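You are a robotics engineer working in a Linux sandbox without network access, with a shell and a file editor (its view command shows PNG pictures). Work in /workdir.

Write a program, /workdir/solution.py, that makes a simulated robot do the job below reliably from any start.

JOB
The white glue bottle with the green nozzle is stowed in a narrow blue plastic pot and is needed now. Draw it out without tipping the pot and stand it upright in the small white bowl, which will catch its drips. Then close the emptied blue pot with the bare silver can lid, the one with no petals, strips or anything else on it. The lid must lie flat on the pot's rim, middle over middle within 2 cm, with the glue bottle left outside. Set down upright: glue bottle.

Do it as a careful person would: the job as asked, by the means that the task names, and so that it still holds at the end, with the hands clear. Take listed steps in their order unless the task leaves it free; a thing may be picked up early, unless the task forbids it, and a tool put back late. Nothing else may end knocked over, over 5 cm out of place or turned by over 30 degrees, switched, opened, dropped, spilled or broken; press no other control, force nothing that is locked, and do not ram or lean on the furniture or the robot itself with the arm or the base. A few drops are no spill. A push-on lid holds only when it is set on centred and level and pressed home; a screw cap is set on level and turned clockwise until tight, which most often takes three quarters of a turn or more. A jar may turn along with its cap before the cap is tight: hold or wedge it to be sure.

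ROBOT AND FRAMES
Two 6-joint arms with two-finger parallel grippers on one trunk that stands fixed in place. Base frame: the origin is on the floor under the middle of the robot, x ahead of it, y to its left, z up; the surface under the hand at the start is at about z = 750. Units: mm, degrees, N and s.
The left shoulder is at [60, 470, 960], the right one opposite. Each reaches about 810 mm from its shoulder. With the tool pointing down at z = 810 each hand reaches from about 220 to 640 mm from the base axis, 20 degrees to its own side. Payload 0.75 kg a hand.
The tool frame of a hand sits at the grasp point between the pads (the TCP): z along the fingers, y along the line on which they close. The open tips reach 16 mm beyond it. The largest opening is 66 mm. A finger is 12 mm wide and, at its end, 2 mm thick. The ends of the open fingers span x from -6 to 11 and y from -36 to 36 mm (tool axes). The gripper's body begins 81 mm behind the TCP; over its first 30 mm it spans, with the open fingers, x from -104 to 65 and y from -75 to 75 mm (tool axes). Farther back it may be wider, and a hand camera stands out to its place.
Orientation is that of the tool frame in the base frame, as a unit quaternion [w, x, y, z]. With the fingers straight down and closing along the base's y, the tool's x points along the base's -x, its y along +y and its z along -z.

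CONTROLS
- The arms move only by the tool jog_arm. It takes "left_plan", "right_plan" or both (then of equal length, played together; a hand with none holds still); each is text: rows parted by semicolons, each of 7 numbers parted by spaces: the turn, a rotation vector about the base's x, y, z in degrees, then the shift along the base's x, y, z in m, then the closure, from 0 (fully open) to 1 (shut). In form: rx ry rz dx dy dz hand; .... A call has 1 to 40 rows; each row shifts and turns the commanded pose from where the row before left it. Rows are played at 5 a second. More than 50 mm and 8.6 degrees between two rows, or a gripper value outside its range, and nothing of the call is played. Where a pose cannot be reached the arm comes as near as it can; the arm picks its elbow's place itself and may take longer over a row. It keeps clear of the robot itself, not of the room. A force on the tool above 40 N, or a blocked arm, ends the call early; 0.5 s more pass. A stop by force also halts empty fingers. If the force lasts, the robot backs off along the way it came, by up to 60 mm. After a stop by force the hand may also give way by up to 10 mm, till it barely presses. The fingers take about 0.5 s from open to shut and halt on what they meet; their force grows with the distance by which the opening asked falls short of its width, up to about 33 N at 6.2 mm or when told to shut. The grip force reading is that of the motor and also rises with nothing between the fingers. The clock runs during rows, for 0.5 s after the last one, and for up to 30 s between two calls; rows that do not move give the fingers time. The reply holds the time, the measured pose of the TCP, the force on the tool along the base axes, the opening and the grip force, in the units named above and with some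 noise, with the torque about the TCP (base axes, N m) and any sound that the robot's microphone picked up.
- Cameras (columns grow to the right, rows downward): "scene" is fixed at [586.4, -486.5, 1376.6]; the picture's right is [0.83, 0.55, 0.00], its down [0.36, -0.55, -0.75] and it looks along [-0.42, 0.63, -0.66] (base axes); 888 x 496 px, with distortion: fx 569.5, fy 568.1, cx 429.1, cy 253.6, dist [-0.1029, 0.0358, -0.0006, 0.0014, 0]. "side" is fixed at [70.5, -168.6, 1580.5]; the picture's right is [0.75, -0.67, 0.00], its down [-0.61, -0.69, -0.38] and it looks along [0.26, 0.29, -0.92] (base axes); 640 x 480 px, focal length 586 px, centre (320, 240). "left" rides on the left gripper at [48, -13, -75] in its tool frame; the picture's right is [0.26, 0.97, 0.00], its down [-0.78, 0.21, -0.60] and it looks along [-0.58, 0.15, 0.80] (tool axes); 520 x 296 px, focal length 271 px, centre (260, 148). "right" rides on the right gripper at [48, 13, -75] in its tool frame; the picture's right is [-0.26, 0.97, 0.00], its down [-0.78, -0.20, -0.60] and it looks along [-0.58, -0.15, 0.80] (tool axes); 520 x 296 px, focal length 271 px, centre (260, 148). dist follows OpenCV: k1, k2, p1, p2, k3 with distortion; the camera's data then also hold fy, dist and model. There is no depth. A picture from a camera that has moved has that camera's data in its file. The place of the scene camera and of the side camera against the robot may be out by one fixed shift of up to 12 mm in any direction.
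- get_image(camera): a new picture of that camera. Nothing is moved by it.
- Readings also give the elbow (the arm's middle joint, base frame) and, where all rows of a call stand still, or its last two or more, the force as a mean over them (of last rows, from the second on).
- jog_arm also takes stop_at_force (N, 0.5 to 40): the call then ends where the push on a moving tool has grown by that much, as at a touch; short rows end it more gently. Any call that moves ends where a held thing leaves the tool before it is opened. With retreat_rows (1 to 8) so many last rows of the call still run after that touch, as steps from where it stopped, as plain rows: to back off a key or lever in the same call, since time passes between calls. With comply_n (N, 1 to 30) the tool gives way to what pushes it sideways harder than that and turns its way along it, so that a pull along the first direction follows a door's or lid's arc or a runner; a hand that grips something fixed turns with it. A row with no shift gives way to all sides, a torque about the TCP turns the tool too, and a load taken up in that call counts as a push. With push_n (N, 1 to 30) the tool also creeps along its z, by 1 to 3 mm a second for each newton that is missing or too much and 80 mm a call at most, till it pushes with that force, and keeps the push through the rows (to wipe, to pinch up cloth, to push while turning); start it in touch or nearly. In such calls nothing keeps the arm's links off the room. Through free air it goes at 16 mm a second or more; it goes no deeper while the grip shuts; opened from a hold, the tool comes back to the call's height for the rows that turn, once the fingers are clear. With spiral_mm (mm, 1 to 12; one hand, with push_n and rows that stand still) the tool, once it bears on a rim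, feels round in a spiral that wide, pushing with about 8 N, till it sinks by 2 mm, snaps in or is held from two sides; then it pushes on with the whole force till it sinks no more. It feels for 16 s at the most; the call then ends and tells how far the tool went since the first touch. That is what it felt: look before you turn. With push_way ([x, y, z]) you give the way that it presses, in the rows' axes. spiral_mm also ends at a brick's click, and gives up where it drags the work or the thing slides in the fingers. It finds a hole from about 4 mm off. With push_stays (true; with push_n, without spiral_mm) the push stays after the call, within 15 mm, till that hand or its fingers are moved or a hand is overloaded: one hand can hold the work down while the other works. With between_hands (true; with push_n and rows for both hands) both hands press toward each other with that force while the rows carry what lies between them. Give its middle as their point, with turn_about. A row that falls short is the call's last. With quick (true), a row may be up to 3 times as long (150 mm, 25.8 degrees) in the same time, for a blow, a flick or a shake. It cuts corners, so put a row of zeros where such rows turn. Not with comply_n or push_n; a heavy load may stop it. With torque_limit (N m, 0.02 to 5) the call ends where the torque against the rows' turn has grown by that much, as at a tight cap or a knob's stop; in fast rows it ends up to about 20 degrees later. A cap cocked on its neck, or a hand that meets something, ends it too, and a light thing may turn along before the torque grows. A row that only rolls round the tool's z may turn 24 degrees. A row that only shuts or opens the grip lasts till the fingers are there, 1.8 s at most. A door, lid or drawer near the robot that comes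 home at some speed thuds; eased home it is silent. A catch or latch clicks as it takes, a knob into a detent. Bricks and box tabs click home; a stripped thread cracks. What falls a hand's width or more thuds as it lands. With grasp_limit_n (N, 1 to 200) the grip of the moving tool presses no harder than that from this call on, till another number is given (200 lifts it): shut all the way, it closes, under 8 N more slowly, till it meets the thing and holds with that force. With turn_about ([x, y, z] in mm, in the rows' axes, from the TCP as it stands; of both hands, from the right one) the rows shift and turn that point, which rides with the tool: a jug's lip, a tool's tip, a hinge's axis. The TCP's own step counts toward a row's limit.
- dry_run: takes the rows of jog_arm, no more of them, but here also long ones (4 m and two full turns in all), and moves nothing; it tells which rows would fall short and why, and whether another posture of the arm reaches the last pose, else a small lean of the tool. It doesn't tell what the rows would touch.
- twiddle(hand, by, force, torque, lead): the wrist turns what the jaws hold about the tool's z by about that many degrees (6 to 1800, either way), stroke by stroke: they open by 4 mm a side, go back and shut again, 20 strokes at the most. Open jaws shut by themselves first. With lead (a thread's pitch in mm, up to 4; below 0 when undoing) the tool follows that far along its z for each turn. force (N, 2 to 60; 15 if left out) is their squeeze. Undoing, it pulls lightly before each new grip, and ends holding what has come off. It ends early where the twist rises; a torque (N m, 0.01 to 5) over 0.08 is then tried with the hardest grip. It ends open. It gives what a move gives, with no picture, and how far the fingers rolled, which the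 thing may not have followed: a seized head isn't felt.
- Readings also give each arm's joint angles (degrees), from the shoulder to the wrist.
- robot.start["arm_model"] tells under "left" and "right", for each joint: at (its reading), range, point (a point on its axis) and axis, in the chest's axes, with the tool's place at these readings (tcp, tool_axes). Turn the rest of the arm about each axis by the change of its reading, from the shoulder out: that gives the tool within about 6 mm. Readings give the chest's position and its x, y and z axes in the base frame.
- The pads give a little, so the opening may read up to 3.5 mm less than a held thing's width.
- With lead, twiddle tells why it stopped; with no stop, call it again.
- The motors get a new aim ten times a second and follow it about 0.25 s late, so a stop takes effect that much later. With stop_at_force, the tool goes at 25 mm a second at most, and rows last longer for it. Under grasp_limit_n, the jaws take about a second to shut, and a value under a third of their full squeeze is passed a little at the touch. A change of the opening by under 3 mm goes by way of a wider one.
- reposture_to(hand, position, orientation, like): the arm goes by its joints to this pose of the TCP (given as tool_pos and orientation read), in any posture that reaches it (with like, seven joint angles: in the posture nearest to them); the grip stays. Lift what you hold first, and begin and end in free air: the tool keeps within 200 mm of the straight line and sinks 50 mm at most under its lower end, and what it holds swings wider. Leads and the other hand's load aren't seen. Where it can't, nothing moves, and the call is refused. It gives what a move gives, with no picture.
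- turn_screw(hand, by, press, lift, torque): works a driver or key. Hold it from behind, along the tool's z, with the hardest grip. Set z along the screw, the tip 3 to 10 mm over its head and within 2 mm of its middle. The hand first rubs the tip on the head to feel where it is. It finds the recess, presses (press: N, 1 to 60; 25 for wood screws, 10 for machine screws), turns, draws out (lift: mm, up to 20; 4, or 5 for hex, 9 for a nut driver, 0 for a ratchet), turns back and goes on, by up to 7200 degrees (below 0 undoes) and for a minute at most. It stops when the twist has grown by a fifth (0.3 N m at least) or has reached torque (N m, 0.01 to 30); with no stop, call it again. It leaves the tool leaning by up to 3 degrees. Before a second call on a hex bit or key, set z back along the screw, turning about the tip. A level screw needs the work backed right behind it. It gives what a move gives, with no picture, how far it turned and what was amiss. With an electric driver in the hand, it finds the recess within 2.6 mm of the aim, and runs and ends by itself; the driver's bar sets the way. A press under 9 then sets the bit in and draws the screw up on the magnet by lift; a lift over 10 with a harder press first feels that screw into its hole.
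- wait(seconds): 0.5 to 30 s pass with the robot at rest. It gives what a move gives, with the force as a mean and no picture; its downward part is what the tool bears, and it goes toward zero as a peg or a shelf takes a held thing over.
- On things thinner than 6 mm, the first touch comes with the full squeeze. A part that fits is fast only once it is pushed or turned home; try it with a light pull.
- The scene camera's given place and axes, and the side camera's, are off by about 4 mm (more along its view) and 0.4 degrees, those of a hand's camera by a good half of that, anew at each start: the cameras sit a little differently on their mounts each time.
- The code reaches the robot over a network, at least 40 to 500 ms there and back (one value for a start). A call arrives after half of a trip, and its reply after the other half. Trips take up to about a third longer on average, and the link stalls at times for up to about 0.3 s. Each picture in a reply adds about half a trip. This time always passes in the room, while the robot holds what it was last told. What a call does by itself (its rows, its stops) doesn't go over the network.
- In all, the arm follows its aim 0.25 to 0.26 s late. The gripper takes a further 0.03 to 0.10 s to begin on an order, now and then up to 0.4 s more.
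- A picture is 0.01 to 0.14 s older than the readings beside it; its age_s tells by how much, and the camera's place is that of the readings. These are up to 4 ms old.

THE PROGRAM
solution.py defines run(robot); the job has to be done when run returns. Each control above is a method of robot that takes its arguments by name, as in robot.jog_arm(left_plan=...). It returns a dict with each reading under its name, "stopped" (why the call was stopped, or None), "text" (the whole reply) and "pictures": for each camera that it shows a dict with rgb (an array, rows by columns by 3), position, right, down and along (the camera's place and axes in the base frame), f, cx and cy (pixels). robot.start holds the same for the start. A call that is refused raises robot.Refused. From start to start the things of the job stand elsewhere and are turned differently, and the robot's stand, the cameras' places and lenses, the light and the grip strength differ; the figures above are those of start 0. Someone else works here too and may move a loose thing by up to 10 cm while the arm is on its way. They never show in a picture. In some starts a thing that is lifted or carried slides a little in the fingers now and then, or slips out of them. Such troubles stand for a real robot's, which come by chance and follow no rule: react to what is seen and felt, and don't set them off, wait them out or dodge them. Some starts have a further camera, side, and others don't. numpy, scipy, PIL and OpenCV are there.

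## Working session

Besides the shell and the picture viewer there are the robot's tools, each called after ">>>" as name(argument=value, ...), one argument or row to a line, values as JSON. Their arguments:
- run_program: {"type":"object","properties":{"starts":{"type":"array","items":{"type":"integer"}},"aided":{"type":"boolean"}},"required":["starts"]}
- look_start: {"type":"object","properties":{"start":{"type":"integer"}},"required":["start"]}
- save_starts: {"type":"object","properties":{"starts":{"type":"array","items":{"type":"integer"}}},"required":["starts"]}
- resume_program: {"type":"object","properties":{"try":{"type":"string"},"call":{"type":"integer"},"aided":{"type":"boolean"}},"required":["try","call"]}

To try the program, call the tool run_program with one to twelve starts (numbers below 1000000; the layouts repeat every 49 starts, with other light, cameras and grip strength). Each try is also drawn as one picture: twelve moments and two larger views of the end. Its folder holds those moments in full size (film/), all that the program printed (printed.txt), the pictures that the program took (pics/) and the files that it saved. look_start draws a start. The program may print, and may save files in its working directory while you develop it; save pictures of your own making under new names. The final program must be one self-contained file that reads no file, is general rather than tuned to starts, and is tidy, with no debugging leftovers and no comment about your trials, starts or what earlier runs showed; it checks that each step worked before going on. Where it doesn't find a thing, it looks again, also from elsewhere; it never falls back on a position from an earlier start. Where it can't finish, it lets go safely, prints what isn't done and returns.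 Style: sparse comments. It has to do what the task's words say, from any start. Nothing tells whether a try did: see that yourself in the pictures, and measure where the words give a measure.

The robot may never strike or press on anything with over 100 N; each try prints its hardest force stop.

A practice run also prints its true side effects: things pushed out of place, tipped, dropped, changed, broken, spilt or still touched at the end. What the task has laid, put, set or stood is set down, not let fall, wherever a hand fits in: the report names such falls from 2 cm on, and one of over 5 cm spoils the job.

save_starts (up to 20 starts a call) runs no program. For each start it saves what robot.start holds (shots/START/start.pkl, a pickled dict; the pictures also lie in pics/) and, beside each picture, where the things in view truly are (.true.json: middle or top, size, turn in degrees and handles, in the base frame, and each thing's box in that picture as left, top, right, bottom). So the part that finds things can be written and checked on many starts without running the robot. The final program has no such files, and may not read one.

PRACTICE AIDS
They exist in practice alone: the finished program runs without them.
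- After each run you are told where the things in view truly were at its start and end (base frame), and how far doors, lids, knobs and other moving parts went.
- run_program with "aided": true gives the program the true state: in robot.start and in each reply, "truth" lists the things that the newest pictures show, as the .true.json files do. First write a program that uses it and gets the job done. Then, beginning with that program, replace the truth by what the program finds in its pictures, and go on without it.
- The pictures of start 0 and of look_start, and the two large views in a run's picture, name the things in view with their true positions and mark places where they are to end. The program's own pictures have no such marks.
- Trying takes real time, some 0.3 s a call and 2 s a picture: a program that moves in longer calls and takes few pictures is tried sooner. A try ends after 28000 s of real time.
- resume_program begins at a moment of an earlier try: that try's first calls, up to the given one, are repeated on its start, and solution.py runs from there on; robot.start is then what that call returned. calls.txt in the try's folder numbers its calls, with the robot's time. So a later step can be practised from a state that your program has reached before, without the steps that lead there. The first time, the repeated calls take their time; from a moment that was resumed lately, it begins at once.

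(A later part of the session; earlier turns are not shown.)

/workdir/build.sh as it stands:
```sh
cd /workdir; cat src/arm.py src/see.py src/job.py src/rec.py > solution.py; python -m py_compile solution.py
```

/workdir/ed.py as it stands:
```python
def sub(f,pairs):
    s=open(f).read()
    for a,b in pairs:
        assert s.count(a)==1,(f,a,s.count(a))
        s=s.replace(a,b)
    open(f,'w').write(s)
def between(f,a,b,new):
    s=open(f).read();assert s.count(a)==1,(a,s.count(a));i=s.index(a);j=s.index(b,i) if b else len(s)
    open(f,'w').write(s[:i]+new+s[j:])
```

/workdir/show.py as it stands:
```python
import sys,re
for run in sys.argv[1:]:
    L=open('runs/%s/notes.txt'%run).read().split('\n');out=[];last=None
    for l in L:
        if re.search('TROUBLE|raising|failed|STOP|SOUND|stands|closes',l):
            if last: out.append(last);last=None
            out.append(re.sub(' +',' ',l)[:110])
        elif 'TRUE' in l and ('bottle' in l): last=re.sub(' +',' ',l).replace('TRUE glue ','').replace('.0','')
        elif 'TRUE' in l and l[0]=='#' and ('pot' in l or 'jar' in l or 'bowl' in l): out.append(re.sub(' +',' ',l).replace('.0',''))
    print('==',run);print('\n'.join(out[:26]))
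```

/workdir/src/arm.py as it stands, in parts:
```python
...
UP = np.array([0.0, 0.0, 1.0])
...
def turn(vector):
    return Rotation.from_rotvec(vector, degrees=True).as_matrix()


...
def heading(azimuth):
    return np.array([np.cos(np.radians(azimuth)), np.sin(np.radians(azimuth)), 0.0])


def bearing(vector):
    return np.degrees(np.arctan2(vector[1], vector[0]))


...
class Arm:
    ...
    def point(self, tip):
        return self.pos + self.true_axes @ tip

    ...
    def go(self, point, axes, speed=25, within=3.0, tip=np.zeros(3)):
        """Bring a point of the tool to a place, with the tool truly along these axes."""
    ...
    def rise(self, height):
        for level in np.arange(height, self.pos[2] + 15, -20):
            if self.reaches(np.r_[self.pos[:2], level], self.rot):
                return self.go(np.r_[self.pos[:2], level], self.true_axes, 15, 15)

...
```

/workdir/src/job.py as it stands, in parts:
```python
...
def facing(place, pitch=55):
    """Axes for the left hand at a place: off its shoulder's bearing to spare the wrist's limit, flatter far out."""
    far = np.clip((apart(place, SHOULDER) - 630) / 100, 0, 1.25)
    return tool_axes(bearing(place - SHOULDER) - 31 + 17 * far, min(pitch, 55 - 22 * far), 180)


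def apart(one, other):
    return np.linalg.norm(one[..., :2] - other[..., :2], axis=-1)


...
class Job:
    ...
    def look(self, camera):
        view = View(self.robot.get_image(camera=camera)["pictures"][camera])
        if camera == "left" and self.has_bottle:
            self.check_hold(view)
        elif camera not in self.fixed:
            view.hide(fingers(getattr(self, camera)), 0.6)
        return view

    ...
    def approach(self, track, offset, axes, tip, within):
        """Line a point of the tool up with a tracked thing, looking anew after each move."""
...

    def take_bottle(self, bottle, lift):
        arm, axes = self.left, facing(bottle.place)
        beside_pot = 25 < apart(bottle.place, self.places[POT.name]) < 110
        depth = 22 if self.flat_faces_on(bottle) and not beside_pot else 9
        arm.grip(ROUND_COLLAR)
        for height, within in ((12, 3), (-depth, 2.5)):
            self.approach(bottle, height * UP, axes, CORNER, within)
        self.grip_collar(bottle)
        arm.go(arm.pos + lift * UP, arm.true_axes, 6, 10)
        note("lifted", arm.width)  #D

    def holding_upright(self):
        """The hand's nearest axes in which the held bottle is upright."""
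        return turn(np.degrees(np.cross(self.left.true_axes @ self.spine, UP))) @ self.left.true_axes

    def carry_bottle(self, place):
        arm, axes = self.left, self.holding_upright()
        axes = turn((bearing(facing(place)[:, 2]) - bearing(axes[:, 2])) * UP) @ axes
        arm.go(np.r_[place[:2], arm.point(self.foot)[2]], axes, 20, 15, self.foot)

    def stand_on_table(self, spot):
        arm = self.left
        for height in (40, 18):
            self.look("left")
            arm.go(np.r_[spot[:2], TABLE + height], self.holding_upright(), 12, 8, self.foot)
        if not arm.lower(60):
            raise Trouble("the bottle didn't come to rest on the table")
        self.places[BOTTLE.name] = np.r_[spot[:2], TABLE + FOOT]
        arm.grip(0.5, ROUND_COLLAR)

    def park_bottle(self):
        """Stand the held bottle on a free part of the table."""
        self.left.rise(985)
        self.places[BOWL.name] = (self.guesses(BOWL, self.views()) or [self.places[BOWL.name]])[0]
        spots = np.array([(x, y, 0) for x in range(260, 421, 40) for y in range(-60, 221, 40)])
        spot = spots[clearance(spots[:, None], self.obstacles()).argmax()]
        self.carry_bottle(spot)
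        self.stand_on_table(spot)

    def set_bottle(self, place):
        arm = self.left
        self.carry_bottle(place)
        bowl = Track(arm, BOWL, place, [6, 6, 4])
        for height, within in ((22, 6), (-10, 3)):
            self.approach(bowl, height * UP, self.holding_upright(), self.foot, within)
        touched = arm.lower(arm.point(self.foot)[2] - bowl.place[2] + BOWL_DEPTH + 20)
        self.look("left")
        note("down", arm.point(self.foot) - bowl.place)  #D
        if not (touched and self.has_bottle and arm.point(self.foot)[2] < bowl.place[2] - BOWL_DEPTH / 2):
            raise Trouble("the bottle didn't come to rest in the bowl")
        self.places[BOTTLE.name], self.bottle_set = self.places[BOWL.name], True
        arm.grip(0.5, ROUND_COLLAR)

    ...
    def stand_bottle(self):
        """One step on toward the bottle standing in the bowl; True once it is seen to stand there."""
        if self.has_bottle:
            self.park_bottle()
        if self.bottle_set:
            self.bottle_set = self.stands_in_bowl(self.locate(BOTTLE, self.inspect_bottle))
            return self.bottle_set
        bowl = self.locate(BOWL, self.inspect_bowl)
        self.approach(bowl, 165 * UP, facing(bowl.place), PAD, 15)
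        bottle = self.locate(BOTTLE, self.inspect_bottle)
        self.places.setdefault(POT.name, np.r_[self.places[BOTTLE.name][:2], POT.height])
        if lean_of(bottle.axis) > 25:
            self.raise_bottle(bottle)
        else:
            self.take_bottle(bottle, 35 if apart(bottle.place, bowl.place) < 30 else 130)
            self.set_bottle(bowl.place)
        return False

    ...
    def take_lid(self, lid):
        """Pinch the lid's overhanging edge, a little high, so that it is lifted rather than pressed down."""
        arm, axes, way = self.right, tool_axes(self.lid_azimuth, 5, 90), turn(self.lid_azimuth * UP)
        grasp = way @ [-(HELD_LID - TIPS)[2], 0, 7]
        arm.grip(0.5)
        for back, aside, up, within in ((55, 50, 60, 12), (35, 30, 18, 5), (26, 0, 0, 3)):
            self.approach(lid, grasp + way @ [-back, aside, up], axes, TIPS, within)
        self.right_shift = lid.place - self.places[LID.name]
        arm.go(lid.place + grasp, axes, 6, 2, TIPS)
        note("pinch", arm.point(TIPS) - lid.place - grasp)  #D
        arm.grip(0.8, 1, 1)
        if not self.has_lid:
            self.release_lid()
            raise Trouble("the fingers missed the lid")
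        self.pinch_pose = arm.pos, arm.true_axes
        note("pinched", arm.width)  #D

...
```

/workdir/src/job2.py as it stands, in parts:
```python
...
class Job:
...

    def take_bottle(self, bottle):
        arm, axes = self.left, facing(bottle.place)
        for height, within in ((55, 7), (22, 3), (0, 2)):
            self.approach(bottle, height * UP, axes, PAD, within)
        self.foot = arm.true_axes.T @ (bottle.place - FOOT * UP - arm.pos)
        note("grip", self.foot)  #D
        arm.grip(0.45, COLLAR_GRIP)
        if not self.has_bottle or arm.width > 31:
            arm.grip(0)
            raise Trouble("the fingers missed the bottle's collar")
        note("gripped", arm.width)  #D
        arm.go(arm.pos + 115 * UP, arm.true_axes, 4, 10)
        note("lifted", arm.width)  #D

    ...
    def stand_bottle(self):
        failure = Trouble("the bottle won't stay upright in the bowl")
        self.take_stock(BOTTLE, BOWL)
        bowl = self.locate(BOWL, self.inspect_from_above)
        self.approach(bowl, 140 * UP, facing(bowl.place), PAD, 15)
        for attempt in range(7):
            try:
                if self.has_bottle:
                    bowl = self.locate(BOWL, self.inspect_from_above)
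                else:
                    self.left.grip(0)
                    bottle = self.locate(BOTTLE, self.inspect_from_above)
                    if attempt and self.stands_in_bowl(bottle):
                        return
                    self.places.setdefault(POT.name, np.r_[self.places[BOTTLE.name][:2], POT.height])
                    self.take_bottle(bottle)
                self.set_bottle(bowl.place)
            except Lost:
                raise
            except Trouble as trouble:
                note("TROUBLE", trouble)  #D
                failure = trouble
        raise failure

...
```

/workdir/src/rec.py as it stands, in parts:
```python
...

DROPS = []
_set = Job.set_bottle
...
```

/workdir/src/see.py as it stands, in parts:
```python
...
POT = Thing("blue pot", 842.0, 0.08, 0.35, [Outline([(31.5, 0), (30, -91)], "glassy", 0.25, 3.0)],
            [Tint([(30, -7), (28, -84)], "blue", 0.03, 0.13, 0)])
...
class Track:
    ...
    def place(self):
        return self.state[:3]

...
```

View /workdir/v/a.png

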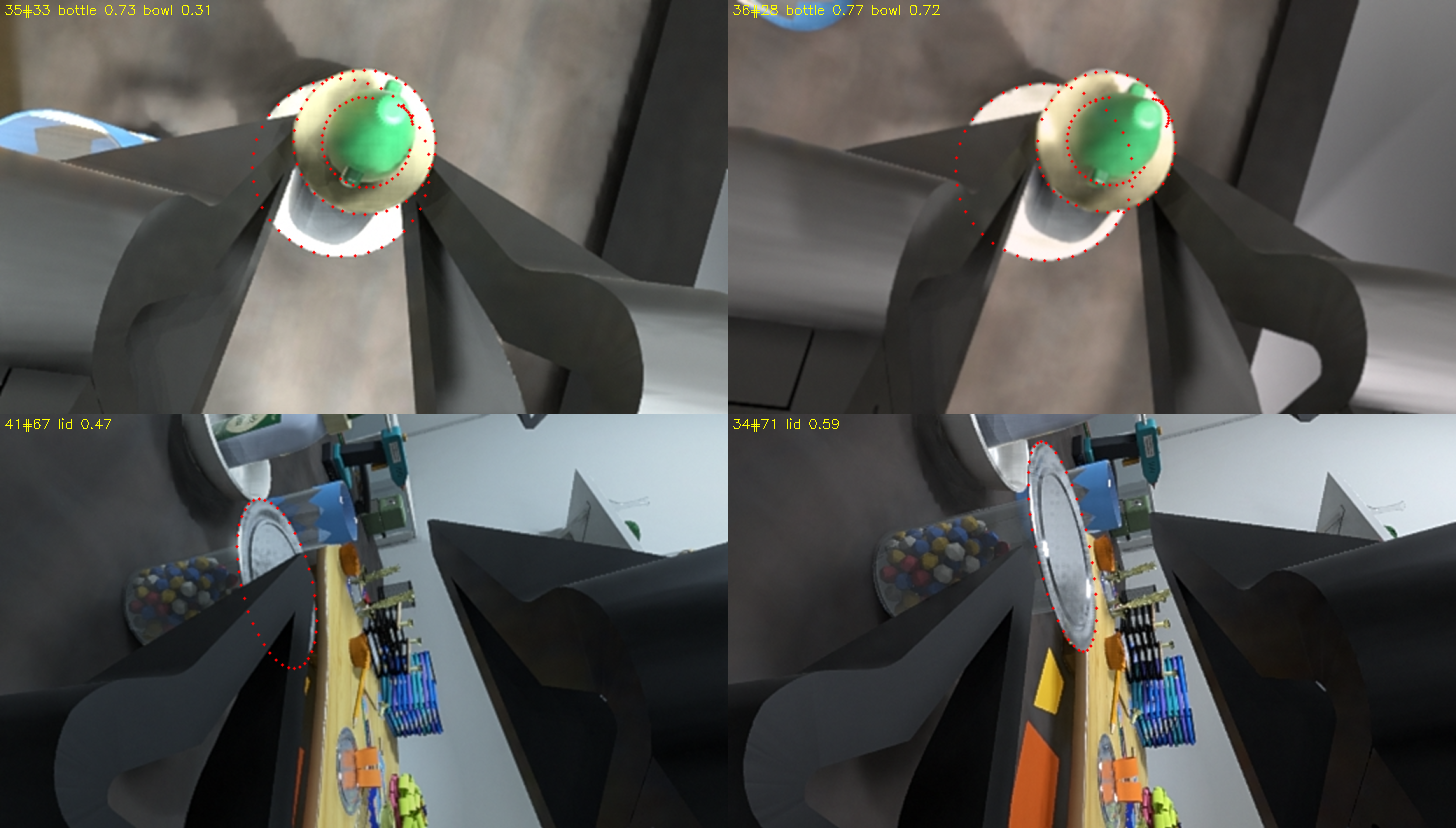

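```bash
cd /workdir && python - <<'E'
from ed import *
between('src/job.py',"    def carry_bottle(","    def stand_on_table(",'''    def carry_bottle(self, place):
        """Take the bottle over a place, once its foot is seen to hang well above the pot's rim."""
        arm = self.left
        self.look("left")
        arm.rise(arm.pos[2] + POT.height + 42 - arm.point(self.foot)[2])
        axes = self.holding_upright()
        axes = turn((bearing(facing(place)[:, 2]) - bearing(axes[:, 2])) * UP) @ axes
        arm.go(np.r_[place[:2], arm.point(self.foot)[2]], axes, 20, 15, self.foot)
        self.look("left")

''')
sub('src/job.py',[("""        for height, within in ((22, 6), (-10, 3)):
            self.approach(bowl, height * UP, self.holding_upright(), self.foot, within)
""","""        for back, height, within in ((25, 33, 7), (0, -10, 3)):
            self.approach(bowl, height * UP - back * heading(bearing(arm.rot[:, 2])), self.holding_upright(), self.foot, within)
"""),
("((55, 50, 60, 12),","((65, 60, 42, 12),"),
("""    def take_bottle(self, bottle, lift):""","""    def take_bottle(self, bottle):"""),
("arm.go(arm.pos + lift * UP, arm.true_axes, 6, 10)","arm.go(arm.pos + 130 * UP, arm.true_axes, 6, 10)"),
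("self.take_bottle(bottle, 35 if apart(bottle.place, bowl.place) < 30 else 130)","self.take_bottle(bottle)"),
("        self.left.rise(985)\n","        self.left.rise(985)\n"),
])
sub('src/rec.py',[("DROPS = []","DROPS = [None]")])
E
sh build.sh
```

```text
(no output)
```

>>> run_program(
  starts=[43,44,45,46,47],
  aided=true,
)

```text
start 43: the program ran to its end; ended at 330 s after 142 calls; force stops 0; side effects: none; picture: runs/025_start43/film.png
truly, at the start (base frame, mm): glue bottle middle [520.0, 40.0, 812.0], turned -90.0 degrees; bead bowl top [278.0, 75.0, 757.0], turned -142.0 degrees; bare can lid middle [430.0, -160.0, 836.0], turned -90.0 degrees; plastic pot middle [520.0, 40.0, 796.0], turned -90.0 degrees; bead jar middle [430.0, -160.0, 792.0], turned -90.0 degrees; bowl middle [278.0, 75.0, 769.0], turned -142.0 degrees; glue nozzle middle [520.0, 40.0, 883.0], turned to 180.0 degrees (shut 0.0, open 180.0); glue bottle collar middle [520.0, 40.0, 865.0], turned -90.0 degrees; paper sheet middle [633.0, -99.0, 750.0]; paper sheet middle [620.0, -270.0, 751.0]
truly, at the end (base frame, mm): glue bottle middle [280.0, 73.0, 815.0], turned -93.0 degrees; bead bowl top [278.0, 75.0, 757.0], turned -142.0 degrees; bare can lid middle [521.0, 33.0, 843.0], turned -74.0 degrees; plastic pot middle [521.0, 38.0, 796.0], turned -89.0 degrees; glue nozzle middle [280.0, 73.0, 886.0], turned to 180.0 degrees (shut 0.0, open 180.0); glue bottle collar middle [280.0, 73.0, 868.0], turned -93.0 degrees; bowl middle [278.0, 75.0, 769.0], turned -142.0 degrees; bead jar middle [430.0, -160.0, 792.0], turned -90.0 degrees; paper sheet middle [633.0, -99.0, 750.0]; paper rose middle [716.0, -4.0, 801.0], turned -90.0 degrees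; paper rose middle [651.0, 120.0, 802.0], turned -90.0 degrees; can lid with two petals middle [709.0, -169.0, 791.0], turned -90.0 degrees; pencil middle [747.0, -40.0, 793.0], turned 68.0 degrees; tassel stand middle [722.0, 117.0, 838.0], turned -90.0 degrees; paper petal middle [744.0, -144.0, 801.0]; paper scrap middle [692.0, 125.0, 790.0]
truly, parts that move: glue nozzle turns from 0 (shut) to 180 (open) degrees: 180 at the start, 180 to 180 on the way, 180 at the end; hot glue stick slides from 0 (shut) to 44 (open) mm: 0 at the start, 0 to 0 on the way, 0 at the end; glue gun switch slides from 0 (shut) to 12 (open) mm: 0 at the start, 0 to 0 on the way, 0 at the end; glue gun trigger slides from 0 (shut) to 10 (open) mm: -0 at the start, -0 to -0 on the way, -0 at the end

start 44: the program ran to its end; ended at 77 s after 42 calls; force stops 0; side effects: glue bottle tipped; glue bottle was dropped, not set down; picture: runs/025_start44/film.png
truly, at the start (base frame, mm): glue bottle middle [470.0, 40.0, 812.0], turned -90.0 degrees; bead bowl top [326.0, 46.0, 757.0], turned -126.0 degrees; bare can lid middle [380.0, -160.0, 836.0], turned -90.0 degrees; plastic pot middle [470.0, 40.0, 796.0], turned -90.0 degrees; bead jar middle [380.0, -160.0, 792.0], turned -90.0 degrees; glue nozzle middle [470.0, 40.0, 883.0], turned to 180.0 degrees (shut 0.0, open 180.0); glue bottle collar middle [470.0, 40.0, 865.0], turned -90.0 degrees; paper sheet middle [570.0, -270.0, 751.0]; bowl middle [326.0, 46.0, 769.0], turned -126.0 degrees; paper sheet middle [583.0, -99.0, 750.0]; can lid with two petals middle [659.0, -169.0, 791.0], turned -90.0 degrees; hot glue stick middle [531.0, 388.0, 884.0], slid to 0.0 (shut 0.0, open 44.0); ruler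 middle [685.0, -254.0, 791.0], turned -121.0 degrees; paper petal middle [694.0, -144.0, 801.0]; paper petal middle [703.0, -166.0, 802.0]; glue gun switch middle [571.0, 395.0, 907.0], slid to 0.0 (shut 0.0, open 12.0)
truly, at the end (base frame, mm): glue bottle middle [421.0, -17.0, 776.0], turned -154.0 degrees; bead bowl top [312.0, 44.0, 757.0], turned -132.0 degrees; bare can lid middle [380.0, -160.0, 836.0], turned -90.0 degrees; plastic pot middle [471.0, 38.0, 796.0], turned -89.0 degrees; bowl middle [312.0, 44.0, 769.0], turned -132.0 degrees; glue bottle collar middle [439.0, -67.0, 777.0], turned -154.0 degrees; glue nozzle middle [446.0, -84.0, 777.0], turned to 180.0 degrees (shut 0.0, open 180.0); paper rose middle [601.0, 120.0, 802.0], turned -90.0 degrees; bead jar middle [380.0, -160.0, 792.0], turned -90.0 degrees; paper scrap middle [624.0, 150.0, 790.0]; tassel stand middle [672.0, 117.0, 838.0], turned -90.0 degrees; paper scrap middle [642.0, 125.0, 790.0]; paper rose middle [666.0, -4.0, 801.0], turned -90.0 degrees; paper sheet middle [583.0, -99.0, 750.0]; hot glue stick middle [531.0, 388.0, 884.0], slid to 0.0 (shut 0.0, open 44.0); pencil middle [697.0, -40.0, 793.0], turned 68.0 degrees
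truly, parts that move: glue nozzle turns from 0 (shut) to 180 (open) degrees: 180 at the start, 180 to 180 on the way, 180 at the end; hot glue stick slides from 0 (shut) to 44 (open) mm: 0 at the start, 0 to 0 on the way, 0 at the end; glue gun switch slides from 0 (shut) to 12 (open) mm: 0 at the start, 0 to 0 on the way, 0 at the end
Not done: standing the glue bottle in the bowl and closing the pot with the lid (the fallen bottle lies where the hand can't get at it).

start 45: the program ran to its end; ended at 328 s after 155 calls; force stops 0; side effects: none; picture: runs/025_start45/film.png
truly, at the start (base frame, mm): glue bottle middle [470.0, 40.0, 812.0], turned -90.0 degrees; bead bowl top [254.0, 87.0, 757.0], turned -131.0 degrees; bare can lid middle [380.0, -160.0, 836.0], turned -90.0 degrees; plastic pot middle [470.0, 40.0, 796.0], turned -90.0 degrees; glue nozzle middle [470.0, 40.0, 883.0], turned to 180.0 degrees (shut 0.0, open 180.0); glue bottle collar middle [470.0, 40.0, 865.0], turned -90.0 degrees; bead jar middle [380.0, -160.0, 792.0], turned -90.0 degrees; bowl middle [254.0, 87.0, 769.0], turned -131.0 degrees; hot glue stick middle [531.0, 388.0, 884.0], slid to 0.0 (shut 0.0, open 44.0); paper rose middle [601.0, 120.0, 802.0], turned -90.0 degrees; glue gun switch middle [571.0, 395.0, 907.0], slid to 0.0 (shut 0.0, open 12.0); paper scrap middle [624.0, 150.0, 790.0]; paper sheet middle [583.0, -99.0, 750.0]; paper scrap middle [642.0, 125.0, 790.0]; paper sheet middle [570.0, -270.0, 751.0]; tassel stand middle [672.0, 117.0, 838.0], turned -90.0 degrees
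truly, at the end (base frame, mm): glue bottle middle [256.0, 89.0, 815.0], turned -94.0 degrees; bead bowl top [254.0, 87.0, 757.0], turned -131.0 degrees; bare can lid middle [474.0, 31.0, 843.0], turned -63.0 degrees; plastic pot middle [473.0, 40.0, 796.0], turned -90.0 degrees; glue nozzle middle [256.0, 89.0, 886.0], turned to 180.0 degrees (shut 0.0, open 180.0); glue bottle collar middle [256.0, 89.0, 868.0], turned -94.0 degrees; bowl middle [254.0, 87.0, 769.0], turned -131.0 degrees; bead jar middle [380.0, -160.0, 792.0], turned -90.0 degrees; paper sheet middle [583.0, -99.0, 750.0]; paper rose middle [666.0, -4.0, 801.0], turned -90.0 degrees; paper rose middle [601.0, 120.0, 802.0], turned -90.0 degrees; can lid with two petals middle [659.0, -169.0, 791.0], turned -90.0 degrees; pencil middle [697.0, -40.0, 793.0], turned 68.0 degrees; paper petal middle [694.0, -144.0, 801.0]; tassel stand middle [672.0, 117.0, 838.0], turned -90.0 degrees; paper petal middle [703.0, -166.0, 802.0]
truly, parts that move: glue nozzle turns from 0 (shut) to 180 (open) degrees: 180 at the start, 180 to 180 on the way, 180 at the end; hot glue stick slides from 0 (shut) to 44 (open) mm: 0 at the start, 0 to 0 on the way, 0 at the end; glue gun switch slides from 0 (shut) to 12 (open) mm: 0 at the start, 0 to 0 on the way, 0 at the end; glue gun trigger slides from 0 (shut) to 10 (open) mm: -0 at the start, -0 to -0 on the way, -0 at the end

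start 46: the program ran to its end; ended at 307 s after 139 calls; force stops 0; side effects: none; picture: runs/025_start46/film.png
truly, at the start (base frame, mm): glue bottle middle [470.0, 40.0, 812.0], turned -90.0 degrees; bead bowl top [262.0, 190.0, 757.0], turned 0.0 degrees; bare can lid middle [380.0, -160.0, 836.0], turned -90.0 degrees; plastic pot middle [470.0, 40.0, 796.0], turned -90.0 degrees; glue nozzle middle [470.0, 40.0, 883.0], turned to 180.0 degrees (shut 0.0, open 180.0); glue bottle collar middle [470.0, 40.0, 865.0], turned -90.0 degrees; bead jar middle [380.0, -160.0, 792.0], turned -90.0 degrees; bowl middle [262.0, 190.0, 769.0], turned 0.0 degrees; paper sheet middle [583.0, -99.0, 750.0]; hot glue stick middle [531.0, 388.0, 884.0], slid to 0.0 (shut 0.0, open 44.0); paper rose middle [601.0, 120.0, 802.0], turned -90.0 degrees; glue gun switch middle [571.0, 395.0, 907.0], slid to 0.0 (shut 0.0, open 12.0); paper rose middle [666.0, -4.0, 801.0], turned -90.0 degrees; paper sheet middle [570.0, -270.0, 751.0]; can lid with two petals middle [659.0, -169.0, 791.0], turned -90.0 degrees; paper scrap middle [624.0, 150.0, 790.0]
truly, at the end (base frame, mm): glue bottle middle [263.0, 187.0, 815.0], turned -90.0 degrees; bead bowl top [263.0, 189.0, 757.0], turned 0.0 degrees; bare can lid middle [472.0, 32.0, 843.0], turned -63.0 degrees; plastic pot middle [471.0, 40.0, 796.0], turned -91.0 degrees; glue nozzle middle [263.0, 187.0, 886.0], turned to 180.0 degrees (shut 0.0, open 180.0); glue bottle collar middle [263.0, 187.0, 868.0], turned -90.0 degrees; bowl middle [263.0, 189.0, 769.0], turned 0.0 degrees; bead jar middle [380.0, -160.0, 792.0], turned -90.0 degrees; paper rose middle [666.0, -4.0, 801.0], turned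 -90.0 degrees; paper sheet middle [583.0, -99.0, 750.0]; paper rose middle [601.0, 120.0, 802.0], turned -90.0 degrees; pencil middle [697.0, -40.0, 793.0], turned 68.0 degrees; can lid with two petals middle [659.0, -169.0, 791.0], turned -90.0 degrees; paper petal middle [694.0, -144.0, 801.0]; tassel stand middle [672.0, 117.0, 838.0], turned -90.0 degrees; paper petal middle [703.0, -166.0, 802.0]
truly, parts that move: glue nozzle turns from 0 (shut) to 180 (open) degrees: 180 at the start, 180 to 180 on the way, 180 at the end; hot glue stick slides from 0 (shut) to 44 (open) mm: 0 at the start, 0 to 0 on the way, 0 at the end; glue gun switch slides from 0 (shut) to 12 (open) mm: 0 at the start, 0 to 0 on the way, 0 at the end; glue gun trigger slides from 0 (shut) to 10 (open) mm: -0 at the start, -0 to -0 on the way, -0 at the end

start 47: the program ran to its end; ended at 493 s after 206 calls; force stops 0; side effects: bead bowl was pushed out of place; picture: runs/025_start47/film.png
truly, at the start (base frame, mm): glue bottle middle [470.0, 40.0, 812.0], turned -90.0 degrees; bead bowl top [325.0, 179.0, 757.0], turned 27.0 degrees; bare can lid middle [380.0, -160.0, 836.0], turned -90.0 degrees; plastic pot middle [470.0, 40.0, 796.0], turned -90.0 degrees; glue nozzle middle [470.0, 40.0, 883.0], turned to 180.0 degrees (shut 0.0, open 180.0); glue bottle collar middle [470.0, 40.0, 865.0], turned -90.0 degrees; bowl middle [325.0, 179.0, 769.0], turned 27.0 degrees; hot glue stick middle [531.0, 388.0, 884.0], slid to 0.0 (shut 0.0, open 44.0); glue gun switch middle [570.0, 395.0, 907.0], slid to 0.0 (shut 0.0, open 12.0); paper rose middle [601.0, 120.0, 802.0], turned -90.0 degrees; bead jar middle [380.0, -160.0, 792.0], turned -90.0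 degrees; paper scrap middle [624.0, 150.0, 790.0]; glue gun middle [621.0, 404.0, 838.0], turned 10.0 degrees; paper scrap middle [642.0, 125.0, 790.0]; tassel stand middle [672.0, 117.0, 838.0], turned -90.0 degrees; glue gun trigger middle [616.0, 403.0, 849.0], slid to -0.0 (shut 0.0, open 10.0)
truly, at the end (base frame, mm): glue bottle middle [371.0, 316.0, 815.0], turned -21.0 degrees; bead bowl top [368.0, 318.0, 757.0], turned -77.0 degrees; bare can lid middle [475.0, 36.0, 843.0], turned -65.0 degrees; plastic pot middle [472.0, 41.0, 796.0], turned -90.0 degrees; glue nozzle middle [371.0, 316.0, 886.0], turned to 180.0 degrees (shut 0.0, open 180.0); glue bottle collar middle [371.0, 316.0, 868.0], turned -21.0 degrees; hot glue stick middle [531.0, 388.0, 884.0], slid to 0.0 (shut 0.0, open 44.0); bowl middle [368.0, 318.0, 769.0], turned -77.0 degrees; glue gun switch middle [570.0, 395.0, 907.0], slid to 0.0 (shut 0.0, open 12.0); bead jar middle [380.0, -160.0, 792.0], turned -90.0 degrees; paper sheet middle [583.0, -99.0, 750.0]; paper rose middle [666.0, -4.0, 801.0], turned -90.0 degrees; glue gun middle [621.0, 404.0, 838.0], turned 10.0 degrees; paper rose middle [601.0, 120.0, 802.0], turned -90.0 degrees; glue gun trigger middle [616.0, 403.0, 849.0], slid to -0.0 (shut 0.0, open 10.0); can lid with two petals middle [660.0, -169.0, 791.0], turned -90.0 degrees
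truly, parts that move: glue nozzle turns from 0 (shut) to 180 (open) degrees: 180 at the start, 180 to 180 on the way, 180 at the end; hot glue stick slides from 0 (shut) to 44 (open) mm: 0 at the start, 0 to 0 on the way, 0 at the end; glue gun switch slides from 0 (shut) to 12 (open) mm: 0 at the start, 0 to 0 on the way, 0 at the end; glue gun trigger slides from 0 (shut) to 10 (open) mm: -0 at the start, -0 to -0 on the way, -0 at the end
```

```bash
cd /workdir && python rep.py 025 | cut -c1-260; python show.py 025_start47; for s in 43 45 46; do python show.py 025_start$s | sed -n 2,5p | tr '\n' ';'; echo; done; sed -n '/raising/,/stands/p' runs/025_start47/notes.txt | grep "TRUE glue\|hold" | cut -c1-90 | sed -n 1,14p
```

```text
 43 t1 [28 forced drop 0.27] t1 foot(1,-2) plan(26,90,10,100) ld(-1,-2) ld(0,-6) END bot(2,-2,46)t0 lid(0,-5,47)t0 | lbowl.82 lbottle.50 rlid.79 lpot.78 llid.78
 44 t2 [28 forced drop 0.56] END bot(109,-61,7)t89 lid(-91,-198,40)t0 bowl:14mm,-6deg,t0 | lbowl.80 lbottle.00
 45 t1 [31 forced drop 0.63] [39 glue bottle [470.  36. 865.] failed] t1 foot(2,2) plan(36,100,4,100) ld(2,-4) ld(2,-9) END bot(2,2,46)t0 lid(1,-9,47)t0 | lbowl.89 lbottle.00 rlid.85 lpot.51 llid.72
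 46 t1 [29 forced drop 0.60] [37 glue bottle [478.  44. 865.] failed] t1 foot(1,-1) plan(36,100,10,100) ld(1,-8) END bot(0,-2,46)t0 lid(1,-8,47)t0 | lbowl.83 lbottle.00 rlid.84 lpot.75 llid.79
 47 t2 [29 forced drop 0.80] [32 white bowl [318. 184. 787.] failed] [43 glue bottle [466.  40. 865.] failed] t1 foot(3,-3) plan(40,100,4,100) ld(3,-5) END bot(3,-2,46)t0 lid(3,-5,47)t0 bowl:145mm,-104deg,t0 | lbowl.49 lbottle.00 rlid.82 lpot.69 llid.79
== 025_start47
#27 TRUE bowl [367, 319, 772] tilt 5 yaw -76
#27 bottle [330, 103, 777] tilt 94 yaw -38
#27 SOUND 27 ['heard: thud']
#28 TRUE bowl [366, 318, 769] tilt 0 yaw -77
#28 bottle [310, 123, 764] tilt 90 yaw -36
#29 TROUBLE forced drop 0.80
#32 guess white bowl [318. 184. 787.] failed
#43 guess glue bottle [466. 40. 865.] failed
#55 raising 10 [ 68.7 29.5 65.8 -17. 96. -56.8] [348.2 157.5 873. ] [-54.4 -76.6 -34.2] -0.9396926207859085
#138 TRUE bowl [368, 318, 769] tilt 1 yaw -77
#141 bottle [371, 316, 815] tilt 0 yaw -21
#147 stands True [ 1.6 -0.7 73.1]
#196 TRUE plastic pot [472, 41, 796] tilt 0 yaw -90
#200 closes [ 4.9 -4.5 1. ] [ 5. -4.7 0.6] [ 0.8 0.6 57. ]
#204 stands True [ 1.3 -1.6 73.9]
#26 bottle [453, 52, 808] tilt 0 yaw -81;#26 SOUND 26 ['heard: thud'];#28 TROUBLE forced drop 0.27;#68 bottle [280, 73, 815] tilt 0 yaw -93;
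#29 bottle [334, 73, 808] tilt 0 yaw -86;#29 SOUND 29 ['heard: thud'];#31 TROUBLE forced drop 0.63;#39 guess glue bottle [470. 36. 865.] failed;
#27 bottle [341, 129, 808] tilt 1 yaw -84;#27 SOUND 27 ['heard: thud'];#29 TROUBLE forced drop 0.60;#37 guess glue bottle [478. 44. 865.] failed;
#73       TRUE glue bottle [306.0, 123.0, 785.0] tilt 75 yaw -37.0
#74       TRUE glue bottle [309.0, 123.0, 802.0] tilt 59 yaw -37.0
#75       TRUE glue bottle [314.0, 127.0, 818.0] tilt 43 yaw -37.0
#76       TRUE glue bottle [321.0, 136.0, 829.0] tilt 28 yaw -37.0
#77       TRUE glue bottle [330.0, 146.0, 836.0] tilt 13 yaw -36.0
#78       TRUE glue bottle [342.0, 158.0, 831.0] tilt 3 yaw -35.0
#79   hold [83.4  6.2 76.5]
#80       TRUE glue bottle [352.0, 188.0, 846.0] tilt 5 yaw -36.0
#81   hold [79.6  8.  81.1]
#82       TRUE glue bottle [355.0, 192.0, 827.0] tilt 7 yaw -36.0
#83       TRUE glue bottle [355.0, 193.0, 823.0] tilt 7 yaw -36.0
#85       TRUE glue bottle [357.0, 192.0, 820.0] tilt 7 yaw -36.0
#86       TRUE glue bottle [355.0, 193.0, 816.0] tilt 7 yaw -36.0
#87       TRUE glue bottle [355.0, 193.0, 813.0] tilt 7 yaw -36.0
```

```bash
cd /workdir && wc -l src/*.py && cat src/arm.py
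```

```text
  216 src/arm.py
  550 src/job.py
   59 src/job0.py
   63 src/job1.py
  347 src/job2.py
   51 src/rec.py
  253 src/see.py
   21 src/t1.py
   10 src/x1.py
 1570 total
from collections import namedtuple
from itertools import chain, product

import cv2
import numpy as np
from scipy import ndimage
from scipy.linalg import block_diag
from scipy.spatial.transform import Rotation

UP = np.array([0.0, 0.0, 1.0])
JOINTS = [0, 1, 3, 4, 5, 6]
FRICTION = np.array([[-0.18] * 6, [0.18] * 6])
SAG = np.array([[0, 4.9, 2.0, 0, 0, 0], [0, 0.6, 0, 0, 0, 0]])


class Trouble(Exception):
    pass


class Lost(Trouble):
    pass


def turn(vector):
    return Rotation.from_rotvec(vector, degrees=True).as_matrix()


def turn_of(matrix):
    return Rotation.from_matrix(matrix).as_rotvec(degrees=True)


def unit(vector):
    return vector / np.linalg.norm(vector, axis=-1, keepdims=True)


def heading(azimuth):
    return np.array([np.cos(np.radians(azimuth)), np.sin(np.radians(azimuth)), 0.0])


def bearing(vector):
    return np.degrees(np.arctan2(vector[1], vector[0]))


def lean_of(axis):
    return np.degrees(np.arccos(np.clip(axis[2], -1, 1)))


def leaning(azimuth, lean):
    return turn(azimuth * UP) @ turn([0, lean, 0])


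def tool_axes(azimuth, pitch, roll):
    """Fingers along an azimuth, pitched down; at roll 180 the camera is on top."""
    return leaning(azimuth, 90 + pitch) @ turn(roll * UP)


class Arm:
    """One arm, steered by its readings, with the joints' friction band fed forward."""

    def __init__(self, robot, hand):
        self.robot, self.hand = robot, hand
        self.side = 1 if hand == "left" else -1
        model = robot.start["arm_model"][hand]
        chest = np.array(robot.start["chest position"])
        self.zero = np.array(model["at"])[JOINTS]
        self.limits = np.array(model["range"])[JOINTS]
        self.points = np.array(model["point"])[JOINTS] + chest
        self.axes = unit(np.array(model["axis"])[JOINTS])
        self.home = np.array(model["tcp"]) + chest, turn(turn_of(np.array(model["tool_axes"]).T))
        self.learnt = np.zeros((2, 6))
        self.skew, self.skew_doubt, self.skew_posture = np.zeros(3), 3.0, self.zero
        self.closure = 0.0
        self.read(robot.start)
        self.aim, self.aim_known = (self.pos, self.rot), False

    def read(self, reply):
        self.pos = np.array(reply[self.hand + "_tool_pos"], float)
        self.rot = Rotation.from_quat(np.roll(reply[self.hand + "_orientation"], -1)).as_matrix()
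        self.width = reply[self.hand + "_width"]
        self.angles = np.array(reply[self.hand + "_joint angles"], float)[JOINTS]

    @property
    def true_axes(self):
        return self.rot @ turn(self.skew)

    def point(self, tip):
        return self.pos + self.true_axes @ tip

    def skew_drift(self, posture):
        """By how many degrees the hand's true turn may have changed against its readings since a posture."""
        return min(0.2 + 0.04 * np.abs(self.angles - posture).max(), 3.0)

    def forward(self, angles):
        rot, shift, points, axes = np.eye(3), np.zeros(3), [], []
        for point, axis, joint in zip(self.points, self.axes, turn(self.axes * (angles - self.zero)[:, None])):
            points.append(rot @ point + shift)
            axes.append(rot @ axis)
            shift = shift + rot @ (point - joint @ point)
            rot = rot @ joint
        return rot @ self.home[0] + shift, rot @ self.home[1], np.array(points), np.array(axes)

    def solve(self, pos, rot, angles):
        """Joint angles for a pose, and whether they reach it clear of the limits."""
        for _ in range(30):
            here, now, points, axes = self.forward(angles)
            miss = np.r_[pos - here, 200 * np.radians(turn_of(rot @ now.T))]
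            if np.linalg.norm(miss) < 0.05:
                break
            jacobian = np.r_[np.cross(axes, here - points).T, 200 * axes.T]
            step = np.degrees(jacobian.T @ np.linalg.solve(jacobian @ jacobian.T + 25 * np.eye(6), miss))
            angles = angles + step * min(1, 25 / np.abs(step).max())
        room = np.minimum(angles - self.limits[:, 0], self.limits[:, 1] - angles)
        return angles, bool(np.linalg.norm(miss) < 1 and room.min() > 3)

    def play(self, aims):
        """Lead the hand through these poses; False if it was stopped on the way."""
        rows = []
        for pos, rot in aims:
            swing, shift = turn_of(rot @ self.aim[1].T), pos - self.aim[0]
            parts = int(max(np.linalg.norm(swing) / 8, np.linalg.norm(shift) / 45)) + 1
            rows += [" ".join("%.6f" % value for value in [*swing / parts, *shift / parts / 1000, self.closure])] * parts
            self.aim = pos, rot
        for first in range(0, len(rows), 40):
            reply = self.robot.jog_arm(**{self.hand + "_plan": ";".join(rows[first:first + 40])})
            self.read(reply)
            if reply["stopped"]:
                self.aim, self.aim_known = (self.pos, self.rot), False
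                return False
        return True

    def band(self, angles):
        """How far each joint's aim must lead it, going down and going up; it grows with the load's lever."""
        tcp, _, points, axes = self.forward(angles)
        lever = np.cross(axes, (tcp + points[4]) / 2 - points)[:, 2] / 1000
        return FRICTION + SAG * lever + self.learnt

    def line(self, pos, rot, speed):
        """Poses on the straight way from here to a pose, so many mm apart."""
        swing = turn_of(rot @ self.rot.T)
        count = int(min(36, max(np.linalg.norm(pos - self.pos) / speed, np.linalg.norm(swing) / 5) + 2))
        return [(self.pos + part * (pos - self.pos), turn(part * swing) @ self.rot) for part in np.linspace(0, 1, count + 1)]

    def travel(self, pos, rot, speed=25, learn=True):
        path = []
        for pose in self.line(pos, rot, speed):
            path.append(self.solve(*pose, path[-1] if path else self.angles)[0])
        lead = self.solve(*self.aim, path[0])[0] - path[0]
        held, way, aims = path[0], np.zeros(6), []
        for row in range(1, len(path)):
            ahead = path[min(row + 1, len(path) - 1)]
            moved = np.abs(ahead - held) > 0.06
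            way, held = np.where(moved, np.sign(ahead - held), way), np.where(moved, ahead, held)
            band = self.band(path[row])
            before, lead = lead, np.where(way == 0, band.mean(0), np.where(way > 0, band[1], band[0]))
            if row == 1:
                aims = [path[0] + before + part * (lead - before) for part in (0.5, 0.85)]
            aims.append(path[row] + lead)
        arrived = self.play([self.forward(angles)[:2] for angles in aims + aims[-1:] * 2])
        if learn and arrived:
            short = path[-1] - self.solve(self.pos, self.rot, self.angles)[0]
            self.learnt = np.clip(self.learnt + 0.3 * np.clip(short, -0.6, 0.6) * [way < 0, way > 0], -1, 1)
        return arrived

    def go(self, point, axes, speed=25, within=3.0, tip=np.zeros(3)):
        """Bring a point of the tool to a place, with the tool truly along these axes."""
        pos, rot = point - axes @ tip, axes @ turn(-self.skew)
        for _ in range(3):
            if not self.travel(pos, rot, speed):
                raise Trouble("the %s hand was stopped on its way" % self.hand)
            if np.linalg.norm(self.pos - pos) < within:
                return
        if np.linalg.norm(self.pos - pos) > within + 12:
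            raise Trouble("the %s hand can't get where it should" % self.hand)

    def lower(self, depth):
        """Sink in small steps till the hand lags behind, which means it bears on something."""
        start, rot = self.pos, self.rot
        for step in np.arange(2.5, depth + 2.5, 2.5):
            if not self.travel(start - step * UP, rot, learn=False) or self.pos[2] - (start[2] - step) > 4:
                return True
        return False

    def rise(self, height):
        for level in np.arange(height, self.pos[2] + 15, -20):
            if self.reaches(np.r_[self.pos[:2], level], self.rot):
                return self.go(np.r_[self.pos[:2], level], self.true_axes, 15, 15)

    def reaches(self, pos, rot):
        return self.solve(pos, rot, self.angles)[1]

    def follows(self, poses, angles):
        """Whether the arm can go on from a posture through these poses without a jump."""
        for pos, rot in poses:
            before, (angles, reached) = angles, self.solve(pos, rot, angles)
            if not reached or np.abs(angles - before).max() > 50:
                return False
        return True

    def swing_to(self, pos, rot, postures):
        """Go by the joints to a pose, in the first of these postures that the arm can get to."""
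        for posture in postures:
            angles, reached = self.solve(pos, rot, np.array(posture, float))
            if not reached:
                continue
            try:
                self.read(self.robot.reposture_to(hand=self.hand, position=pos.tolist(), like=np.insert(angles, 2, 0).tolist(),
                                                  orientation=np.roll(Rotation.from_matrix(rot).as_quat(), 1).tolist()))
            except self.robot.Refused:
                continue
            self.aim, self.aim_known = (pos, rot), True
            return True
        return False

    def grip(self, *closures):
        for self.closure in closures:
            self.play([self.aim] * 2)
```

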